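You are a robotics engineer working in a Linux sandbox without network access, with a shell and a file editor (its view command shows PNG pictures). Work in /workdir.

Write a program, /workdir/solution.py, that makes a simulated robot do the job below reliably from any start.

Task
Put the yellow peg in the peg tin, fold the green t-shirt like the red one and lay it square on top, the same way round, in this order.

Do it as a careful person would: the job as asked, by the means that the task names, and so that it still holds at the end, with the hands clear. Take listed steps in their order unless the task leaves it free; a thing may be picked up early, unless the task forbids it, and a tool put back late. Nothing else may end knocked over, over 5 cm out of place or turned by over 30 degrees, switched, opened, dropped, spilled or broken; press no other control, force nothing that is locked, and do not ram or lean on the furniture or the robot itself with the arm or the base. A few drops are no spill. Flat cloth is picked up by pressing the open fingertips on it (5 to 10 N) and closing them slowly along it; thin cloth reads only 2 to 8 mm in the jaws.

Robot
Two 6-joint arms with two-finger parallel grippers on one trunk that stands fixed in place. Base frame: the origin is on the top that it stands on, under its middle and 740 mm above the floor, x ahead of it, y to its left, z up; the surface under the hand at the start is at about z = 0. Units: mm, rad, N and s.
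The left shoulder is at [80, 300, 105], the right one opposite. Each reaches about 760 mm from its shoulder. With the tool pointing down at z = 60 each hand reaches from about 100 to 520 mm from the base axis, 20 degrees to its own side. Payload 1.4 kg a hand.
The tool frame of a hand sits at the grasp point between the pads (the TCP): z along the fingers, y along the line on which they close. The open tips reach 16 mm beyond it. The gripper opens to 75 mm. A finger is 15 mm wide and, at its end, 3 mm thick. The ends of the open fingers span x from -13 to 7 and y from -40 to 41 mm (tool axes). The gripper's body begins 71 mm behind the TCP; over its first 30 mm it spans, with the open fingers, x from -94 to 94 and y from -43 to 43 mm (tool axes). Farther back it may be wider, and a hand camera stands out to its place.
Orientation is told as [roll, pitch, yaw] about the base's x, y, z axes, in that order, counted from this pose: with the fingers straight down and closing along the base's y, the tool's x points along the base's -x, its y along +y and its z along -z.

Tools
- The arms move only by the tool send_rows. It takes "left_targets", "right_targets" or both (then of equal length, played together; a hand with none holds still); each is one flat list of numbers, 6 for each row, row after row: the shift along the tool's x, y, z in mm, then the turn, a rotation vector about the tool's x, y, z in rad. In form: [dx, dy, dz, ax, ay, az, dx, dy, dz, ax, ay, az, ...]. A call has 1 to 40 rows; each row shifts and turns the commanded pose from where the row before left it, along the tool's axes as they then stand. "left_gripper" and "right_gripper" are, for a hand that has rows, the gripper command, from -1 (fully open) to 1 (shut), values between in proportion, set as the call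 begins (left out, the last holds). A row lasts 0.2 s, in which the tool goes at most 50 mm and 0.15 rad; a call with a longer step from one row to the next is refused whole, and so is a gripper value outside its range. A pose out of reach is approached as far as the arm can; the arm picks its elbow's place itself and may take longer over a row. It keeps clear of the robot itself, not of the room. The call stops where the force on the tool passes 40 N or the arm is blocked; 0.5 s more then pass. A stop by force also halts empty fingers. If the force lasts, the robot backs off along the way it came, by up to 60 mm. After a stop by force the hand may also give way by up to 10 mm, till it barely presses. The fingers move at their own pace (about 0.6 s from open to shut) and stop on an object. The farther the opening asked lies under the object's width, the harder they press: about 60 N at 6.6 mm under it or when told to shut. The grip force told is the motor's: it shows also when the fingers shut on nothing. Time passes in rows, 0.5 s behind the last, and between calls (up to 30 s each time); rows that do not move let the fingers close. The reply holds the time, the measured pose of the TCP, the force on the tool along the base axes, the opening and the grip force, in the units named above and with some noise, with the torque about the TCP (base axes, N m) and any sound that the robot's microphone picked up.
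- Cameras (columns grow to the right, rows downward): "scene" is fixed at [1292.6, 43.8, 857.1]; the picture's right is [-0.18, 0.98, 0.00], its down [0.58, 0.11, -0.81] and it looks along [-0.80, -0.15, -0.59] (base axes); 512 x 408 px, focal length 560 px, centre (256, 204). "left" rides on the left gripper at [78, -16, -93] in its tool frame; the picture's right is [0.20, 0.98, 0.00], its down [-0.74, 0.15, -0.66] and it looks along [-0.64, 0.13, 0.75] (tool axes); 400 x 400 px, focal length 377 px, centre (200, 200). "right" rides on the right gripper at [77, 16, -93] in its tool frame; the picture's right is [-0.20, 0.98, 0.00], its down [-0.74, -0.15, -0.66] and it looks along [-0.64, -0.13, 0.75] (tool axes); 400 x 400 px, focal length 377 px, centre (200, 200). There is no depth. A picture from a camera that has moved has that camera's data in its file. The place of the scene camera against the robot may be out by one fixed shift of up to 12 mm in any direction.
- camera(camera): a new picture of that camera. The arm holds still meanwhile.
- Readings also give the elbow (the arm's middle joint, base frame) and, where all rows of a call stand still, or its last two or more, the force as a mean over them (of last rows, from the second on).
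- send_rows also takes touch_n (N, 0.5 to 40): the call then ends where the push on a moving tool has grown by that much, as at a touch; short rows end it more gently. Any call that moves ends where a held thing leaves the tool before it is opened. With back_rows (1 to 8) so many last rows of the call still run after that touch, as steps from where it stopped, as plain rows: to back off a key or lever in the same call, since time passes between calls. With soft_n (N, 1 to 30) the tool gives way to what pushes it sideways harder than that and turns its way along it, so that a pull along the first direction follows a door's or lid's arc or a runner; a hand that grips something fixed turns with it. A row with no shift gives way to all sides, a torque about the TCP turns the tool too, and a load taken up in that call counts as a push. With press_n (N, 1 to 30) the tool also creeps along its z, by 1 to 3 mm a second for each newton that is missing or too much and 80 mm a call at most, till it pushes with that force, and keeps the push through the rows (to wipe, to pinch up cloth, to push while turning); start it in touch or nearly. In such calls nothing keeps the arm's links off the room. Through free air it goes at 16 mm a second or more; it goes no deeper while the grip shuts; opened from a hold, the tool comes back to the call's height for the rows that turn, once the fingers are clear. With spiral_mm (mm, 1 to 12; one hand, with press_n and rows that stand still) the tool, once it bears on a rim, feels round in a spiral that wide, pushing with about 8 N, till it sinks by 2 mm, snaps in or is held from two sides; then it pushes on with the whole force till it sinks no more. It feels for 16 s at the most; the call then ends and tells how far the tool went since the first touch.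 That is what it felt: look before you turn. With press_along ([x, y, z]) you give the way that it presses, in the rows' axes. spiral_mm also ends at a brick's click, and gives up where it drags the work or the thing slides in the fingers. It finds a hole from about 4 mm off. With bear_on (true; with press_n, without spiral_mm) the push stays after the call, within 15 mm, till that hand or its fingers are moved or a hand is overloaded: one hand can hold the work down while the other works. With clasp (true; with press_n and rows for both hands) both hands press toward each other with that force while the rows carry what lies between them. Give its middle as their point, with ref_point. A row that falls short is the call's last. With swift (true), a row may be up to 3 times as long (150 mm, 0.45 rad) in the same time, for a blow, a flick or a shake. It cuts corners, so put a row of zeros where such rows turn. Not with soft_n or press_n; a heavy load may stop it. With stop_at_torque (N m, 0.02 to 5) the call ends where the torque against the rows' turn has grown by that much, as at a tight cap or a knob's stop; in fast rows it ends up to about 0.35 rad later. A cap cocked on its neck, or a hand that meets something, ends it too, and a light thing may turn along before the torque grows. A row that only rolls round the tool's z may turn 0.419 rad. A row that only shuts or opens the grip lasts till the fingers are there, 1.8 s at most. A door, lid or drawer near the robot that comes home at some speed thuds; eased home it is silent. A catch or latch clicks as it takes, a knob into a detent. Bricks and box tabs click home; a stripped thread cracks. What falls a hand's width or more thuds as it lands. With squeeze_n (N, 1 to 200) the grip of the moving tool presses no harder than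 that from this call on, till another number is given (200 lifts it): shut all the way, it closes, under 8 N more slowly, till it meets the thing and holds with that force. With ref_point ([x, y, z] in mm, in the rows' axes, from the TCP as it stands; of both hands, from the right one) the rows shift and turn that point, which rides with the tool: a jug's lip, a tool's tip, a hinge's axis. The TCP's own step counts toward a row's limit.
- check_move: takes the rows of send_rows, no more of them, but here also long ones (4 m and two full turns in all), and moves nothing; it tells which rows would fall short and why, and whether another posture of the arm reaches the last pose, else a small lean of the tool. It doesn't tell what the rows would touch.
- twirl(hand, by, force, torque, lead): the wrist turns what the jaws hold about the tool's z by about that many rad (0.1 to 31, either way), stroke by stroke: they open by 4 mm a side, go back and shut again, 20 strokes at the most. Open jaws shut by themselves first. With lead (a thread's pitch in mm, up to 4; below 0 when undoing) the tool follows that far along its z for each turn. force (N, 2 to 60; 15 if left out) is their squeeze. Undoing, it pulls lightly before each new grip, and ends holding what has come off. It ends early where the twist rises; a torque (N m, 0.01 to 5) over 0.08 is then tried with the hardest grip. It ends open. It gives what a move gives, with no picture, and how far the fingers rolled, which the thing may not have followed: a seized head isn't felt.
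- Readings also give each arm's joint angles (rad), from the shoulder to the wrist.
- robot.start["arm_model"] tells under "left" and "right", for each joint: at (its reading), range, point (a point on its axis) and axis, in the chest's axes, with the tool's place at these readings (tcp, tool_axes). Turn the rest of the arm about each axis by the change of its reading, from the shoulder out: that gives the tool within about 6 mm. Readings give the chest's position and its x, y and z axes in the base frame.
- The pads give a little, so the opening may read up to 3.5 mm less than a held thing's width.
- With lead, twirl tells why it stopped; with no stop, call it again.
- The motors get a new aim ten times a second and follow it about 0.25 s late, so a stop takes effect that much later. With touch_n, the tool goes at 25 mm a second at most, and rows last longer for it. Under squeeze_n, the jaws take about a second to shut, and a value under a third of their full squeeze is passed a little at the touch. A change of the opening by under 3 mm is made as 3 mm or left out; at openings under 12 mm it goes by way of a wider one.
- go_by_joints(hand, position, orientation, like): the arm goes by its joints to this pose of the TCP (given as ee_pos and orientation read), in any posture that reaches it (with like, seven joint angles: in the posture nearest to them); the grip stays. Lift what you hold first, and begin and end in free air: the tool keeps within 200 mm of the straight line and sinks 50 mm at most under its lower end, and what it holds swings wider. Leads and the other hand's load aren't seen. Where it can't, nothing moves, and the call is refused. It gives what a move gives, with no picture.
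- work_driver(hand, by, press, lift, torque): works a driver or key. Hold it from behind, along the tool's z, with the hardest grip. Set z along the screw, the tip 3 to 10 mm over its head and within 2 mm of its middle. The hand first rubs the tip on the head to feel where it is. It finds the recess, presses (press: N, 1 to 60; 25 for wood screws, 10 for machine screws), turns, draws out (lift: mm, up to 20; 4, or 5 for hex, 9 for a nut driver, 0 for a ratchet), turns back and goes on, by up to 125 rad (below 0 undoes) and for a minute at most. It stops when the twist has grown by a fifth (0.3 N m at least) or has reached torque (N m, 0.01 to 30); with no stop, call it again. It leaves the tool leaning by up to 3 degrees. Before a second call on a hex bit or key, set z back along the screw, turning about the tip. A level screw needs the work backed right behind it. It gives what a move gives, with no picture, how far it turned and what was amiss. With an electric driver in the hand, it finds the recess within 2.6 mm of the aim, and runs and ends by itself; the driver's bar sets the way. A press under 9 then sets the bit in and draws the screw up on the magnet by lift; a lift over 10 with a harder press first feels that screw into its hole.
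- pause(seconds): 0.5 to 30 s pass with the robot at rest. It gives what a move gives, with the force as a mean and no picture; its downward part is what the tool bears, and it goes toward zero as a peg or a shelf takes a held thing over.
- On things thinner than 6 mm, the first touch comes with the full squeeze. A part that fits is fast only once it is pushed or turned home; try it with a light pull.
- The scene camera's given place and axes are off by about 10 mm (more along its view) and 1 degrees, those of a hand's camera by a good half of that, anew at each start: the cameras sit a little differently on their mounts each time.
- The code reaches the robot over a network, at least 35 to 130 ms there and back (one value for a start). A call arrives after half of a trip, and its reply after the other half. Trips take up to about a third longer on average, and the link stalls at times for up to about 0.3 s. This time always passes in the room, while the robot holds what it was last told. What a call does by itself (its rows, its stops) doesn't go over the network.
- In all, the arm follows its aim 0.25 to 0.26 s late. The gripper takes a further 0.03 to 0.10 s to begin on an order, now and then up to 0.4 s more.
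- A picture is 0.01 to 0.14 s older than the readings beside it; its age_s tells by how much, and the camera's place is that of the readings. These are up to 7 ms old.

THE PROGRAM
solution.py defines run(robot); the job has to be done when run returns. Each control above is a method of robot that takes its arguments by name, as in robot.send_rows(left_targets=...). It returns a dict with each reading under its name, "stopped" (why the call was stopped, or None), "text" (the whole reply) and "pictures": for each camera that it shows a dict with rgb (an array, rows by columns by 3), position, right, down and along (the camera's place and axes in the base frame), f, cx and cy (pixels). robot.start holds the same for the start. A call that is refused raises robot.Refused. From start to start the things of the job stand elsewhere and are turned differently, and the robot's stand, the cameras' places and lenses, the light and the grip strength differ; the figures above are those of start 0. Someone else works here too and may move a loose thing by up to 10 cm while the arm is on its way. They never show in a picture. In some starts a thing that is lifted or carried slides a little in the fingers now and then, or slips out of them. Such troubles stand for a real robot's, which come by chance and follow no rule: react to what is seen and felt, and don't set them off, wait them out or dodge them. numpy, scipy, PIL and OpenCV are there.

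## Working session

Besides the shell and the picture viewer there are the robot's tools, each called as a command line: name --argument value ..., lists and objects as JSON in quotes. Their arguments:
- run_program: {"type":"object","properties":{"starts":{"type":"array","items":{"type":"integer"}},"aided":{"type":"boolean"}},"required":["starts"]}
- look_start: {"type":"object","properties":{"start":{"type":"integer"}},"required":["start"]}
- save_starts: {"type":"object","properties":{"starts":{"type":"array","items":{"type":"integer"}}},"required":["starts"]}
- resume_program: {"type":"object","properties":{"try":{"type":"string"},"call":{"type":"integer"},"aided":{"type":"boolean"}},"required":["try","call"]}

Start 0 reads:
time: 0.0
left_ee_pos: [398.0, 295.6, 111.3]
left_orientation: [-0.007, 0.004, 0.0]
left_contact_force: [-0.6, 0.1, 0.4]
left_ft_torque: [-0.01, -0.03, 0.01]
left_finger_gap: 75.0
left_gripper_force: 0.1
left_joint angles: [0.009, 0.433, 0.0, 1.353, 1.36, 1.564, 0.009]
left_elbow: [191.1, 298.9, 344.9]
right_ee_pos: [397.3, -295.4, 124.4]
right_orientation: [0.009, 0.016, 0.002]
right_contact_force: [-0.2, -0.3, -0.3]
right_ft_torque: [0.01, 0.0, 0.0]
right_finger_gap: 75.0
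right_gripper_force: 0.0
right_joint angles: [0.009, 0.445, 0.0, 1.285, 1.428, 1.562, 0.007]
right_elbow: [194.0, -299.0, 343.0]
chest position: [-0.2, 0.2, 105.1]
chest axes: [[1.0, 0.0, 0.0], [0.0, 1.0, 0.0], [0.0, 0.0, 1.0]]
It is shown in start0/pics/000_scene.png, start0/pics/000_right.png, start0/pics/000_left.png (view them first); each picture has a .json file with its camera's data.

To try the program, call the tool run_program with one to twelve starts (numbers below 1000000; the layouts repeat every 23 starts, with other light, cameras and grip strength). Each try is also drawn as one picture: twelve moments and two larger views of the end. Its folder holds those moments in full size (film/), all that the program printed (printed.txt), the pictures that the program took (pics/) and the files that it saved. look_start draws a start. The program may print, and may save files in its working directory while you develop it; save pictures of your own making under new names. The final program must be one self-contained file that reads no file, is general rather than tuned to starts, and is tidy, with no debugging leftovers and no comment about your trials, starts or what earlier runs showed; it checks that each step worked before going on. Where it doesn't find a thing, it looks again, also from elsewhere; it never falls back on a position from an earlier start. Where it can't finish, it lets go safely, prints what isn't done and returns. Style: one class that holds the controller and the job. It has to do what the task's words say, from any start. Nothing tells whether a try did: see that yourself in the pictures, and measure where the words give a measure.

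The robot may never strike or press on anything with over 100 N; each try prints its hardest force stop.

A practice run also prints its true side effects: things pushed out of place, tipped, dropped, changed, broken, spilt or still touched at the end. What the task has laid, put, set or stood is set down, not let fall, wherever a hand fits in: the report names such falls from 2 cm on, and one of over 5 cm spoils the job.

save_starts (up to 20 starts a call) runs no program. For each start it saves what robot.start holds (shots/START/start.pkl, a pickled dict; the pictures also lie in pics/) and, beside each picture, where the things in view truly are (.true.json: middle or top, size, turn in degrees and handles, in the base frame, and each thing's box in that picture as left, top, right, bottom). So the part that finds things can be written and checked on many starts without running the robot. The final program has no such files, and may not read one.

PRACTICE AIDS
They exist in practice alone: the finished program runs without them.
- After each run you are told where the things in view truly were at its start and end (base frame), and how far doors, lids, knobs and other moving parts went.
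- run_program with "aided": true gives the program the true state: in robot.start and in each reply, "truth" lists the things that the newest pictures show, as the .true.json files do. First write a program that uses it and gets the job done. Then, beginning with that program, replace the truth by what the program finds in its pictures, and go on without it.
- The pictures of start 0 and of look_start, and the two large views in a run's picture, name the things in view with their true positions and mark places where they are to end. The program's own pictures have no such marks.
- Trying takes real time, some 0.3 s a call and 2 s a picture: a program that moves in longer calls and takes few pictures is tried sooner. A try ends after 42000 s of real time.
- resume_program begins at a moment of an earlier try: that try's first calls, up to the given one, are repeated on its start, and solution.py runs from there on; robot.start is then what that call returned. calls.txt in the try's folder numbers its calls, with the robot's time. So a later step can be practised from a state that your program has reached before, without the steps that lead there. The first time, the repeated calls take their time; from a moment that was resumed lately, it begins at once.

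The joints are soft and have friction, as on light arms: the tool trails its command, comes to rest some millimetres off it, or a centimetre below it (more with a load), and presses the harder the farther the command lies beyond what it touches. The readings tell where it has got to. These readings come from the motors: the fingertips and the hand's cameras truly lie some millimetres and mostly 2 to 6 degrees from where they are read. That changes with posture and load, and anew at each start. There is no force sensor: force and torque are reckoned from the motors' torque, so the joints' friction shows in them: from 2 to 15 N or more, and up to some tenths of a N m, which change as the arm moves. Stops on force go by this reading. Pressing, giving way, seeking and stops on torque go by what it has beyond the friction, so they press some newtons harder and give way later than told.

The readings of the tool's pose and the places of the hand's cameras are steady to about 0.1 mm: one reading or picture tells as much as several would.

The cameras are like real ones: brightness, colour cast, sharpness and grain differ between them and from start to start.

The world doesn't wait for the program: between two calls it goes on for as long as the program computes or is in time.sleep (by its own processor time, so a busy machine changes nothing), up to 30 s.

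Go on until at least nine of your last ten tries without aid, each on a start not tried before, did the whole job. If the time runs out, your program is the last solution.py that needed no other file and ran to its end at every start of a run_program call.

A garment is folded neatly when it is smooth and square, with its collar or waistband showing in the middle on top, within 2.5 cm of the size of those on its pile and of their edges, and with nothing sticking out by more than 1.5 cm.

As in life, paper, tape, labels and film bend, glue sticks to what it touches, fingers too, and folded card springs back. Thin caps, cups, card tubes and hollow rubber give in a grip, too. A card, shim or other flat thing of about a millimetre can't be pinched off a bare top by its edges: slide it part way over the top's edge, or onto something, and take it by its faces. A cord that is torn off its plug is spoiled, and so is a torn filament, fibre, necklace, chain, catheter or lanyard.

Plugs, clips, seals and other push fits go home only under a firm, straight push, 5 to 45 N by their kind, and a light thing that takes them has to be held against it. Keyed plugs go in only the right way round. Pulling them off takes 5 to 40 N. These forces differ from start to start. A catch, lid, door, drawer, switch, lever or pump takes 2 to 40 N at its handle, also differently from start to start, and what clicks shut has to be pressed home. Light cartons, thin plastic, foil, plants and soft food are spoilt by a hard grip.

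```bash
cd /workdir; ls -laR . | head -50; cat start0/pics/*.json; nproc; free -g; python3 -V; python3 -c "import numpy,scipy,cv2,PIL;print(numpy.__version__,scipy.__version__,cv2.__version__,PIL.__version__)"
```

```text
.:
total 16
drwxr-xr-x  4 agent agent 4096 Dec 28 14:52 .
drwxr-xr-x 22 root  root  4096 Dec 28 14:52 ..
drwxr-xr-x  2 agent agent 4096 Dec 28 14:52 pics
drwxr-xr-x  3 agent agent 4096 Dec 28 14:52 start0

./pics:
total 8
drwxr-xr-x 2 agent agent 4096 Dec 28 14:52 .
drwxr-xr-x 4 agent agent 4096 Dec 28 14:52 ..

./start0:
total 12
drwxr-xr-x 3 agent agent 4096 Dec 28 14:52 .
drwxr-xr-x 4 agent agent 4096 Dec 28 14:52 ..
drwxr-xr-x 2 agent agent 4096 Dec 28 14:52 pics

./start0/pics:
total 788
drwxr-xr-x 2 agent agent   4096 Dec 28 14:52 .
drwxr-xr-x 3 agent agent   4096 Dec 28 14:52 ..
-rw-r--r-- 1 agent agent    195 Jan  1  1970 000_left.json
-rw-r--r-- 1 agent agent 180877 Jan  1  1970 000_left.png
-rw-r--r-- 1 agent agent    196 Jan  1  1970 000_right.json
-rw-r--r-- 1 agent agent 243176 Jan  1  1970 000_right.png
-rw-r--r-- 1 agent agent    195 Jan  1  1970 000_scene.json
-rw-r--r-- 1 agent agent 355345 Jan  1  1970 000_scene.png
{"position": [320.9, 280.5, 205.1], "right": [-0.2034, 0.9791, -0.0061], "down": [0.7398, 0.1578, 0.654], "along": [0.6413, 0.1285, -0.7565], "f": 376.9, "cx": 200.0, "cy": 200.0, "age_s": 0.039}{"position": [321.3, -280.7, 219.5], "right": [0.2023, 0.9793, 0.0051], "down": [0.7482, -0.158, 0.6444], "along": [0.6318, -0.1265, -0.7647], "f": 376.9, "cx": 200.0, "cy": 200.0, "age_s": 0.031}{"position": [1292.6, 43.8, 857.1], "right": [-0.1795, 0.9838, 0.0], "down": [0.5768, 0.1052, -0.8101], "along": [-0.7969, -0.1454, -0.5863], "f": 560.5, "cx": 256.0, "cy": 204.0, "age_s": 0.099}2
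               total        used        free      shared  buff/cache   available
Mem:               3           0           3           0           0           3
Swap:              0           0           0
Python 3.13.15
2.3.5 1.16.1 4.12.0 12.3.0
```

View /workdir/start0/pics/000_scene.png

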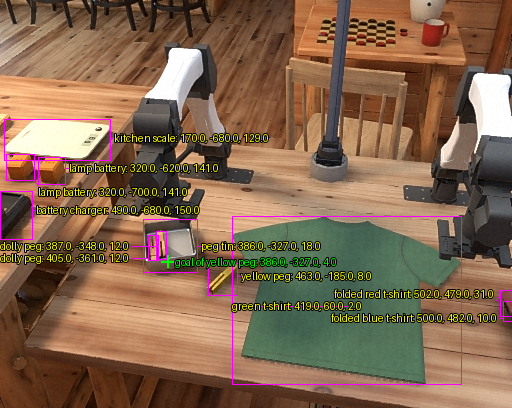

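View /workdir/start0/pics/000_left.png

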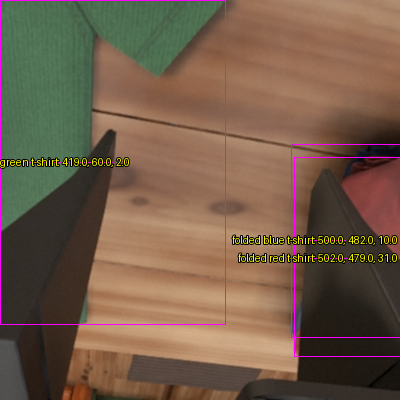

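View /workdir/start0/pics/000_right.png

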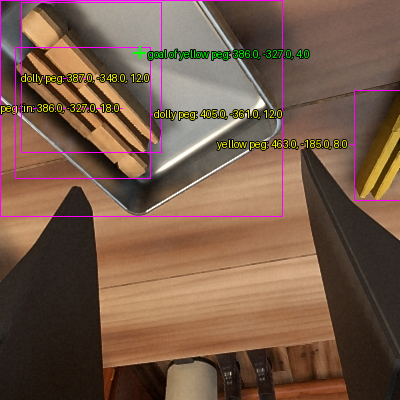

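save_starts --starts '[0,1,2,3,4,5,6,7,8,9,10,11,12,13,14,15,16,17,18,19]'

```text
shots/0: start.pkl, pics/000_scene.true.json, pics/000_right.true.json, pics/000_left.true.json
shots/1: start.pkl, pics/000_scene.true.json, pics/000_right.true.json, pics/000_left.true.json
shots/2: start.pkl, pics/000_scene.true.json, pics/000_right.true.json, pics/000_left.true.json
shots/3: start.pkl, pics/000_scene.true.json, pics/000_right.true.json, pics/000_left.true.json
shots/4: start.pkl, pics/000_scene.true.json, pics/000_right.true.json, pics/000_left.true.json
shots/5: start.pkl, pics/000_scene.true.json, pics/000_right.true.json, pics/000_left.true.json
shots/6: start.pkl, pics/000_scene.true.json, pics/000_right.true.json, pics/000_left.true.json
shots/7: start.pkl, pics/000_scene.true.json, pics/000_right.true.json, pics/000_left.true.json
shots/8: start.pkl, pics/000_scene.true.json, pics/000_right.true.json, pics/000_left.true.json
shots/9: start.pkl, pics/000_scene.true.json, pics/000_right.true.json, pics/000_left.true.json
shots/10: start.pkl, pics/000_scene.true.json, pics/000_right.true.json, pics/000_left.true.json
shots/11: start.pkl, pics/000_scene.true.json, pics/000_right.true.json, pics/000_left.true.json
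shots/12: start.pkl, pics/000_scene.true.json, pics/000_right.true.json, pics/000_left.true.json
shots/13: start.pkl, pics/000_scene.true.json, pics/000_right.true.json, pics/000_left.true.json
shots/14: start.pkl, pics/000_scene.true.json, pics/000_right.true.json, pics/000_left.true.json
shots/15: start.pkl, pics/000_scene.true.json, pics/000_right.true.json, pics/000_left.true.json
shots/16: start.pkl, pics/000_scene.true.json, pics/000_right.true.json, pics/000_left.true.json
shots/17: start.pkl, pics/000_scene.true.json, pics/000_right.true.json, pics/000_left.true.json
shots/18: start.pkl, pics/000_scene.true.json, pics/000_right.true.json, pics/000_left.true.json
shots/19: start.pkl, pics/000_scene.true.json, pics/000_right.true.json, pics/000_left.true.json
```

save_starts --starts '[20,21,22,23,24,25,26,27,28,29,30,31,32,33,34,35,36,37,38,39]'

```text
shots/20: start.pkl, pics/000_scene.true.json, pics/000_right.true.json, pics/000_left.true.json
shots/21: start.pkl, pics/000_scene.true.json, pics/000_right.true.json, pics/000_left.true.json
shots/22: start.pkl, pics/000_scene.true.json, pics/000_right.true.json, pics/000_left.true.json
shots/23: start.pkl, pics/000_scene.true.json, pics/000_right.true.json, pics/000_left.true.json
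shots/24: start.pkl, pics/000_scene.true.json, pics/000_right.true.json, pics/000_left.true.json
shots/25: start.pkl, pics/000_scene.true.json, pics/000_right.true.json, pics/000_left.true.json
shots/26: start.pkl, pics/000_scene.true.json, pics/000_right.true.json, pics/000_left.true.json
shots/27: start.pkl, pics/000_scene.true.json, pics/000_right.true.json, pics/000_left.true.json
shots/28: start.pkl, pics/000_scene.true.json, pics/000_right.true.json, pics/000_left.true.json
shots/29: start.pkl, pics/000_scene.true.json, pics/000_right.true.json, pics/000_left.true.json
shots/30: start.pkl, pics/000_scene.true.json, pics/000_right.true.json, pics/000_left.true.json
shots/31: start.pkl, pics/000_scene.true.json, pics/000_right.true.json, pics/000_left.true.json
shots/32: start.pkl, pics/000_scene.true.json, pics/000_right.true.json, pics/000_left.true.json
shots/33: start.pkl, pics/000_scene.true.json, pics/000_right.true.json, pics/000_left.true.json
shots/34: start.pkl, pics/000_scene.true.json, pics/000_right.true.json, pics/000_left.true.json
shots/35: start.pkl, pics/000_scene.true.json, pics/000_right.true.json, pics/000_left.true.json
shots/36: start.pkl, pics/000_scene.true.json, pics/000_right.true.json, pics/000_left.true.json
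shots/37: start.pkl, pics/000_scene.true.json, pics/000_right.true.json, pics/000_left.true.json
shots/38: start.pkl, pics/000_scene.true.json, pics/000_right.true.json, pics/000_left.true.json
shots/39: start.pkl, pics/000_scene.true.json, pics/000_right.true.json, pics/000_left.true.json
```

```bash
cd /workdir; ls; ls shots/0 shots/0/pics; cat shots/0/pics/*.true.json; python3 -c "
import pickle
s=pickle.load(open('shots/0/start.pkl','rb'))
for k,v in s.items():
    if k!='pictures': print(k,':',v)
for k,v in s['pictures'].items(): print(k,{a:(b if a!='rgb' else b.shape) for a,b in v.items()})
"
```

```text
pics
shots
start0
shots/0:
pics
start.pkl

shots/0/pics:
000_left.json
000_left.png
000_left.true.json
000_right.json
000_right.png
000_right.true.json
000_scene.json
000_scene.png
000_scene.true.json
{"time_s": 0.0, "things": [{"name": "yellow peg", "centre": [463.0, -185.0, 8.0], "size": [90.0, 16.0, 16.0], "yaw": -22.0, "tilt": 0, "foot_top_z": [0.0, 16.0]}, {"name": "camp tin", "top": [386.0, -327.0, 4.0], "size": [104.0, 129.0], "yaw": 112.0}, {"name": "green t-shirt", "centre": [419.0, 60.0, 2.0], "corners": [[304.0, 312.0, 3.0], [304.0, -192.0, 3.0], [650.0, -106.0, 2.0], [650.0, 227.0, 2.0]], "top_z": 8.0, "own_corners": [[650.0, 227.0, 2.0], [650.0, -106.0, 2.0], [304.0, -192.0, 3.0], [304.0, 312.0, 3.0]], "lies_open": 1.0, "neck": [216.0, 60.0, 2.0], "box": [0, 0, 225, 324]}, {"name": "peg tin", "centre": [386.0, -327.0, 18.0], "size": [110.0, 135.0, 35.0], "yaw": 112.0, "tilt": 0, "foot_top_z": [0.0, 35.0]}, {"name": "dolly peg", "centre": [387.0, -348.0, 12.0], "size": [90.0, 16.0, 16.0], "yaw": 22.0, "tilt": 0, "foot_top_z": [4.0, 20.0]}, {"name": "dolly peg", "centre": [405.0, -361.0, 12.0], "size": [90.0, 16.0, 16.0], "yaw": -158.0, "tilt": 0, "foot_top_z":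 [4.0, 20.0]}, {"name": "folded red t-shirt", "centre": [502.0, 479.0, 31.0], "size": [189.0, 229.0, 21.0], "yaw": 98.0, "tilt": 0, "foot_top_z": [21.0, 42.0], "box": [294, 157, 400, 356]}, {"name": "folded blue t-shirt", "centre": [500.0, 482.0, 10.0], "size": [189.0, 229.0, 21.0], "yaw": 96.0, "tilt": 0, "foot_top_z": [-2.0, 22.0], "box": [291, 144, 400, 337]}, {"name": "lamp battery", "centre": [320.0, -620.0, 141.0], "size": [40.0, 52.0, 42.0], "yaw": 94.0, "tilt": 0, "foot_top_z": [120.0, 162.0]}, {"name": "battery charger", "centre": [490.0, -680.0, 150.0], "size": [140.0, 120.0, 60.0], "yaw": -90.0, "tilt": 0, "foot_top_z": [120.0, 180.0]}, {"name": "lamp battery", "centre": [320.0, -700.0, 141.0], "size": [40.0, 52.0, 42.0], "yaw": 97.0, "tilt": 0, "foot_top_z": [120.0, 162.0]}, {"name": "kitchen scale", "centre": [170.0, -680.0, 129.0], "size": [170.0, 220.0, 18.0], "yaw": 180.0, "tilt": 0, "foot_top_z": [120.0, 138.0]}]}{"time_s": 0.0, "things": [{"name": "yellow peg", "centre": [463.0, -185.0, 8.0], "size": [90.0, 16.0, 16.0], "yaw": -22.0, "tilt": 0, "foot_top_z": [0.0, 16.0], "box": [354, 90, 400, 200]}, {"name": "camp tin", "top": [386.0, -327.0, 4.0], "size": [104.0, 129.0], "yaw": 112.0}, {"name": "green t-shirt", "centre": [419.0, 60.0, 2.0], "corners": [[304.0, 312.0, 3.0], [304.0, -192.0, 3.0], [650.0, -106.0, 2.0], [650.0, 227.0, 2.0]], "top_z": 8.0, "own_corners": [[650.0, 227.0, 2.0], [650.0, -106.0, 2.0], [304.0, -192.0, 3.0], [304.0, 312.0, 3.0]], "lies_open": 1.0, "neck": [216.0, 60.0, 2.0]}, {"name": "peg tin", "centre": [386.0, -327.0, 18.0], "size": [110.0, 135.0, 35.0], "yaw": 112.0, "tilt": 0, "foot_top_z": [0.0, 35.0], "box": [0, 0, 282, 216]}, {"name": "dolly peg", "centre": [387.0, -348.0, 12.0], "size": [90.0, 16.0, 16.0], "yaw": 22.0, "tilt":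 0, "foot_top_z": [4.0, 20.0], "box": [21, 2, 161, 152]}, {"name": "dolly peg", "centre": [405.0, -361.0, 12.0], "size": [90.0, 16.0, 16.0], "yaw": -158.0, "tilt": 0, "foot_top_z": [4.0, 20.0], "box": [15, 47, 150, 178]}, {"name": "folded red t-shirt", "centre": [502.0, 479.0, 31.0], "size": [189.0, 229.0, 21.0], "yaw": 98.0, "tilt": 0, "foot_top_z": [21.0, 42.0]}, {"name": "folded blue t-shirt", "centre": [500.0, 482.0, 10.0], "size": [189.0, 229.0, 21.0], "yaw": 96.0, "tilt": 0, "foot_top_z": [-2.0, 22.0]}, {"name": "lamp battery", "centre": [320.0, -620.0, 141.0], "size": [40.0, 52.0, 42.0], "yaw": 94.0, "tilt": 0, "foot_top_z": [120.0, 162.0]}, {"name": "battery charger", "centre": [490.0, -680.0, 150.0], "size": [140.0, 120.0, 60.0], "yaw": -90.0, "tilt": 0, "foot_top_z": [120.0, 180.0]}, {"name": "lamp battery", "centre": [320.0, -700.0, 141.0], "size": [40.0, 52.0, 42.0], "yaw": 97.0, "tilt": 0, "foot_top_z": [120.0, 162.0]}, {"name": "kitchen scale", "centre": [170.0, -680.0, 129.0], "size": [170.0, 220.0, 18.0], "yaw": 180.0, "tilt": 0, "foot_top_z": [120.0, 138.0]}]}{"time_s": 0.0, "things": [{"name": "yellow peg", "centre": [463.0, -185.0, 8.0], "size": [90.0, 16.0, 16.0], "yaw": -22.0, "tilt": 0, "foot_top_z": [0.0, 16.0], "box": [208, 263, 237, 295]}, {"name": "camp tin", "top": [386.0, -327.0, 4.0], "size": [104.0, 129.0], "yaw": 112.0}, {"name": "green t-shirt", "centre": [419.0, 60.0, 2.0], "corners": [[304.0, 312.0, 3.0], [304.0, -192.0, 3.0], [650.0, -106.0, 2.0], [650.0, 227.0, 2.0]], "top_z": 8.0, "own_corners": [[650.0, 227.0, 2.0], [650.0, -106.0, 2.0], [304.0, -192.0, 3.0], [304.0, 312.0, 3.0]], "lies_open": 1.0, "neck": [216.0, 60.0, 2.0], "box": [232, 216, 461, 384]}, {"name": "peg tin", "centre": [386.0, -327.0, 18.0], "size": [110.0, 135.0, 35.0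], "yaw": 112.0, "tilt": 0, "foot_top_z": [0.0, 35.0], "box": [143, 219, 197, 272]}, {"name": "dolly peg", "centre": [387.0, -348.0, 12.0], "size": [90.0, 16.0, 16.0], "yaw": 22.0, "tilt": 0, "foot_top_z": [4.0, 20.0], "box": [156, 231, 166, 259]}, {"name": "dolly peg", "centre": [405.0, -361.0, 12.0], "size": [90.0, 16.0, 16.0], "yaw": -158.0, "tilt": 0, "foot_top_z": [4.0, 20.0], "box": [148, 235, 158, 260]}, {"name": "folded red t-shirt", "centre": [502.0, 479.0, 31.0], "size": [189.0, 229.0, 21.0], "yaw": 98.0, "tilt": 0, "foot_top_z": [21.0, 42.0], "box": [500, 290, 512, 316]}, {"name": "folded blue t-shirt", "centre": [500.0, 482.0, 10.0], "size": [189.0, 229.0, 21.0], "yaw": 96.0, "tilt": 0, "foot_top_z": [-2.0, 22.0], "box": [503, 301, 512, 321]}, {"name": "lamp battery", "centre": [320.0, -620.0, 141.0], "size": [40.0, 52.0, 42.0], "yaw": 94.0, "tilt": 0, "foot_top_z": [120.0, 162.0], "box": [38, 157, 65, 184]}, {"name": "battery charger", "centre": [490.0, -680.0, 150.0], "size": [140.0, 120.0, 60.0], "yaw": -90.0, "tilt": 0, "foot_top_z": [120.0, 180.0], "box": [0, 191, 32, 239]}, {"name": "lamp battery", "centre": [320.0, -700.0, 141.0], "size": [40.0, 52.0, 42.0], "yaw": 97.0, "tilt": 0, "foot_top_z": [120.0, 162.0], "box": [6, 154, 34, 180]}, {"name": "kitchen scale", "centre": [170.0, -680.0, 129.0], "size": [170.0, 220.0, 18.0], "yaw": 180.0, "tilt": 0, "foot_top_z": [120.0, 138.0], "box": [4, 119, 110, 160]}]}stopped : None
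text : time: 0.0
left_ee_pos: [398.0, 295.6, 111.3]
left_orientation: [-0.007, 0.004, 0.0]
left_contact_force: [-0.6, 0.1, 0.4]
left_ft_torque: [-0.01, -0.03, 0.01]
left_finger_gap: 75.0
left_gripper_force: 0.1
left_joint angles: [0.009, 0.433, 0.0, 1.353, 1.36, 1.564, 0.009]
left_elbow: [191.1, 298.9, 344.9]
right_ee_pos: [397.3, -295.4, 124.4]
right_orientation: [0.009, 0.016, 0.002]
right_contact_force: [-0.2, -0.3, -0.3]
right_ft_torque: [0.01, 0.0, 0.0]
right_finger_gap: 75.0
right_gripper_force: 0.0
right_joint angles: [0.009, 0.445, 0.0, 1.285, 1.428, 1.562, 0.007]
right_elbow: [194.0, -299.0, 343.0]
chest position: [-0.2, 0.2, 105.1]
chest axes: [[1.0, 0.0, 0.0], [0.0, 1.0, 0.0], [0.0, 0.0, 1.0]]
time : 0.0
left_ee_pos : [398.0, 295.6, 111.3]
left_orientation : [-0.007, 0.004, 0.0]
left_contact_force : [-0.6, 0.1, 0.4]
left_ft_torque : [-0.01, -0.03, 0.01]
left_finger_gap : 75.0
left_gripper_force : 0.1
left_joint angles : [0.009, 0.433, 0.0, 1.353, 1.36, 1.564, 0.009]
left_elbow : [191.1, 298.9, 344.9]
right_ee_pos : [397.3, -295.4, 124.4]
right_orientation : [0.009, 0.016, 0.002]
right_contact_force : [-0.2, -0.3, -0.3]
right_ft_torque : [0.01, 0.0, 0.0]
right_finger_gap : 75.0
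right_gripper_force : 0.0
right_joint angles : [0.009, 0.445, 0.0, 1.285, 1.428, 1.562, 0.007]
right_elbow : [194.0, -299.0, 343.0]
chest position : [-0.2, 0.2, 105.1]
chest axes : [[1.0, 0.0, 0.0], [0.0, 1.0, 0.0], [0.0, 0.0, 1.0]]
arm_model : {'left': {'at': [0.00855, 0.43232, 0.0, 1.35193, 1.36048, 1.56451, 0.00942], 'range': [[-2.58309, 3.01942], [-1.53589, 2.05949], [0.0, 0.0], [0.03491, 3.05433], [-1.53589, 1.53589], [0.03491, 3.10669], [-2.05949, 2.05949]], 'point': [[60.0, 300.0, -40.9], [80.0, 299.8, 0.0], [80.0, 299.8, 0.0], [190.6, 298.9, 239.8], [442.7, 296.7, 246.5], [482.0, 296.4, 172.4], [442.4, 296.5, 137.2]], 'axis': [[0.0, 0.0, -1.0], [0.0085, 1.0, 0.0], [0.0, 0.0, 0.0], [0.0085, 1.0, 0.0], [0.0085, 1.0, 0.0], [1.0, -0.0085, -0.003], [0.0031, 0.0063, 1.0]], 'slides': [False, False, False, False, False, False, False], 'tcp': [398.0, 295.7, 6.3], 'tool_axes': [[-1.0, -0.0008, 0.0031], [-0.0008, 1.0, -0.0063], [-0.0031, -0.0063, -1.0]]}, 'right': {'at': [0.0082, 0.44454, 0.0, 1.28404, 1.42838, 1.56172, 0.00698], 'range': [[-2.58309, 3.01942], [-1.53589, 2.05949], [0.0, 0.0], [0.03491, 3.05433], [-1.53589, 1.53589], [0.03491, 3.10669], [-2.05949, 2.05949]], 'point': [[60.0, -300.0, -40.9], [80.0, -299.8, 0.0], [80.0, -299.8, 0.0], [193.5, -298.9, 238.4], [444.9, -296.8, 259.1], [483.3, -296.6, 184.5], [443.2, -296.6, 149.8]], 'axis': [[0.0, 0.0, 1.0], [-0.0081, 1.0, 0.0], [0.0, 0.0, 0.0], [-0.0081, 1.0, 0.0], [-0.0081, 1.0, 0.0], [-0.9998, -0.0081, 0.0155], [-0.0155, 0.0089, -0.9998]], 'slides': [False, False, False, False, False, False, False], 'tcp': [397.2, -295.4, 19.5], 'tool_axes': [[-0.9999, -0.0011, 0.0155], [-0.001, 1.0, 0.0089], [-0.0155, 0.0089, -0.9998]]}}
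scene {'position': array([1292.6,   43.8,  857.1]), 'right': array([-0.1795,  0.9838,  0.    ]), 'down': array([ 0.5768,  0.1052, -0.8101]), 'along': array([-0.7969, -0.1454, -0.5863]), 'f': 560.5, 'cx': 256.0, 'cy': 204.0, 'age_s': 0.099, 'rgb': (408, 512, 3)}
right {'position': array([ 321.3, -280.7,  219.5]), 'right': array([0.2023, 0.9793, 0.0051]), 'down': array([ 0.7482, -0.158 ,  0.6444]), 'along': array([ 0.6318, -0.1265, -0.7647]), 'f': 376.9, 'cx': 200.0, 'cy': 200.0, 'age_s': 0.031, 'rgb': (400, 400, 3)}
left {'position': array([320.9, 280.5, 205.1]), 'right': array([-0.2034,  0.9791, -0.0061]), 'down': array([0.7398, 0.1578, 0.654 ]), 'along': array([ 0.6413,  0.1285, -0.7565]), 'f': 376.9, 'cx': 200.0, 'cy': 200.0, 'age_s': 0.039, 'rgb': (400, 400, 3)}
```

```bash
cd /workdir; mkdir -p dev view; cat > dev/mont.py <<'E'
import pickle,numpy as np,cv2,sys
def load(i): return pickle.load(open(f'/workdir/shots/{i}/start.pkl','rb'))
for name,rng in (('a',range(0,12)),('b',range(12,24))):
    ims=[]
    for i in rng:
        im=load(i)['pictures']['scene']['rgb'][:,:,::-1].copy()
        cv2.putText(im,str(i),(5,25),0,0.9,(0,255,255),2); ims.append(im)
    cv2.imwrite(f'/workdir/view/scene_{name}.png',np.vstack([np.hstack(ims[k:k+4]) for k in range(0,12,4)]))
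E
python3 dev/mont.py
```

```text
(no output)
```

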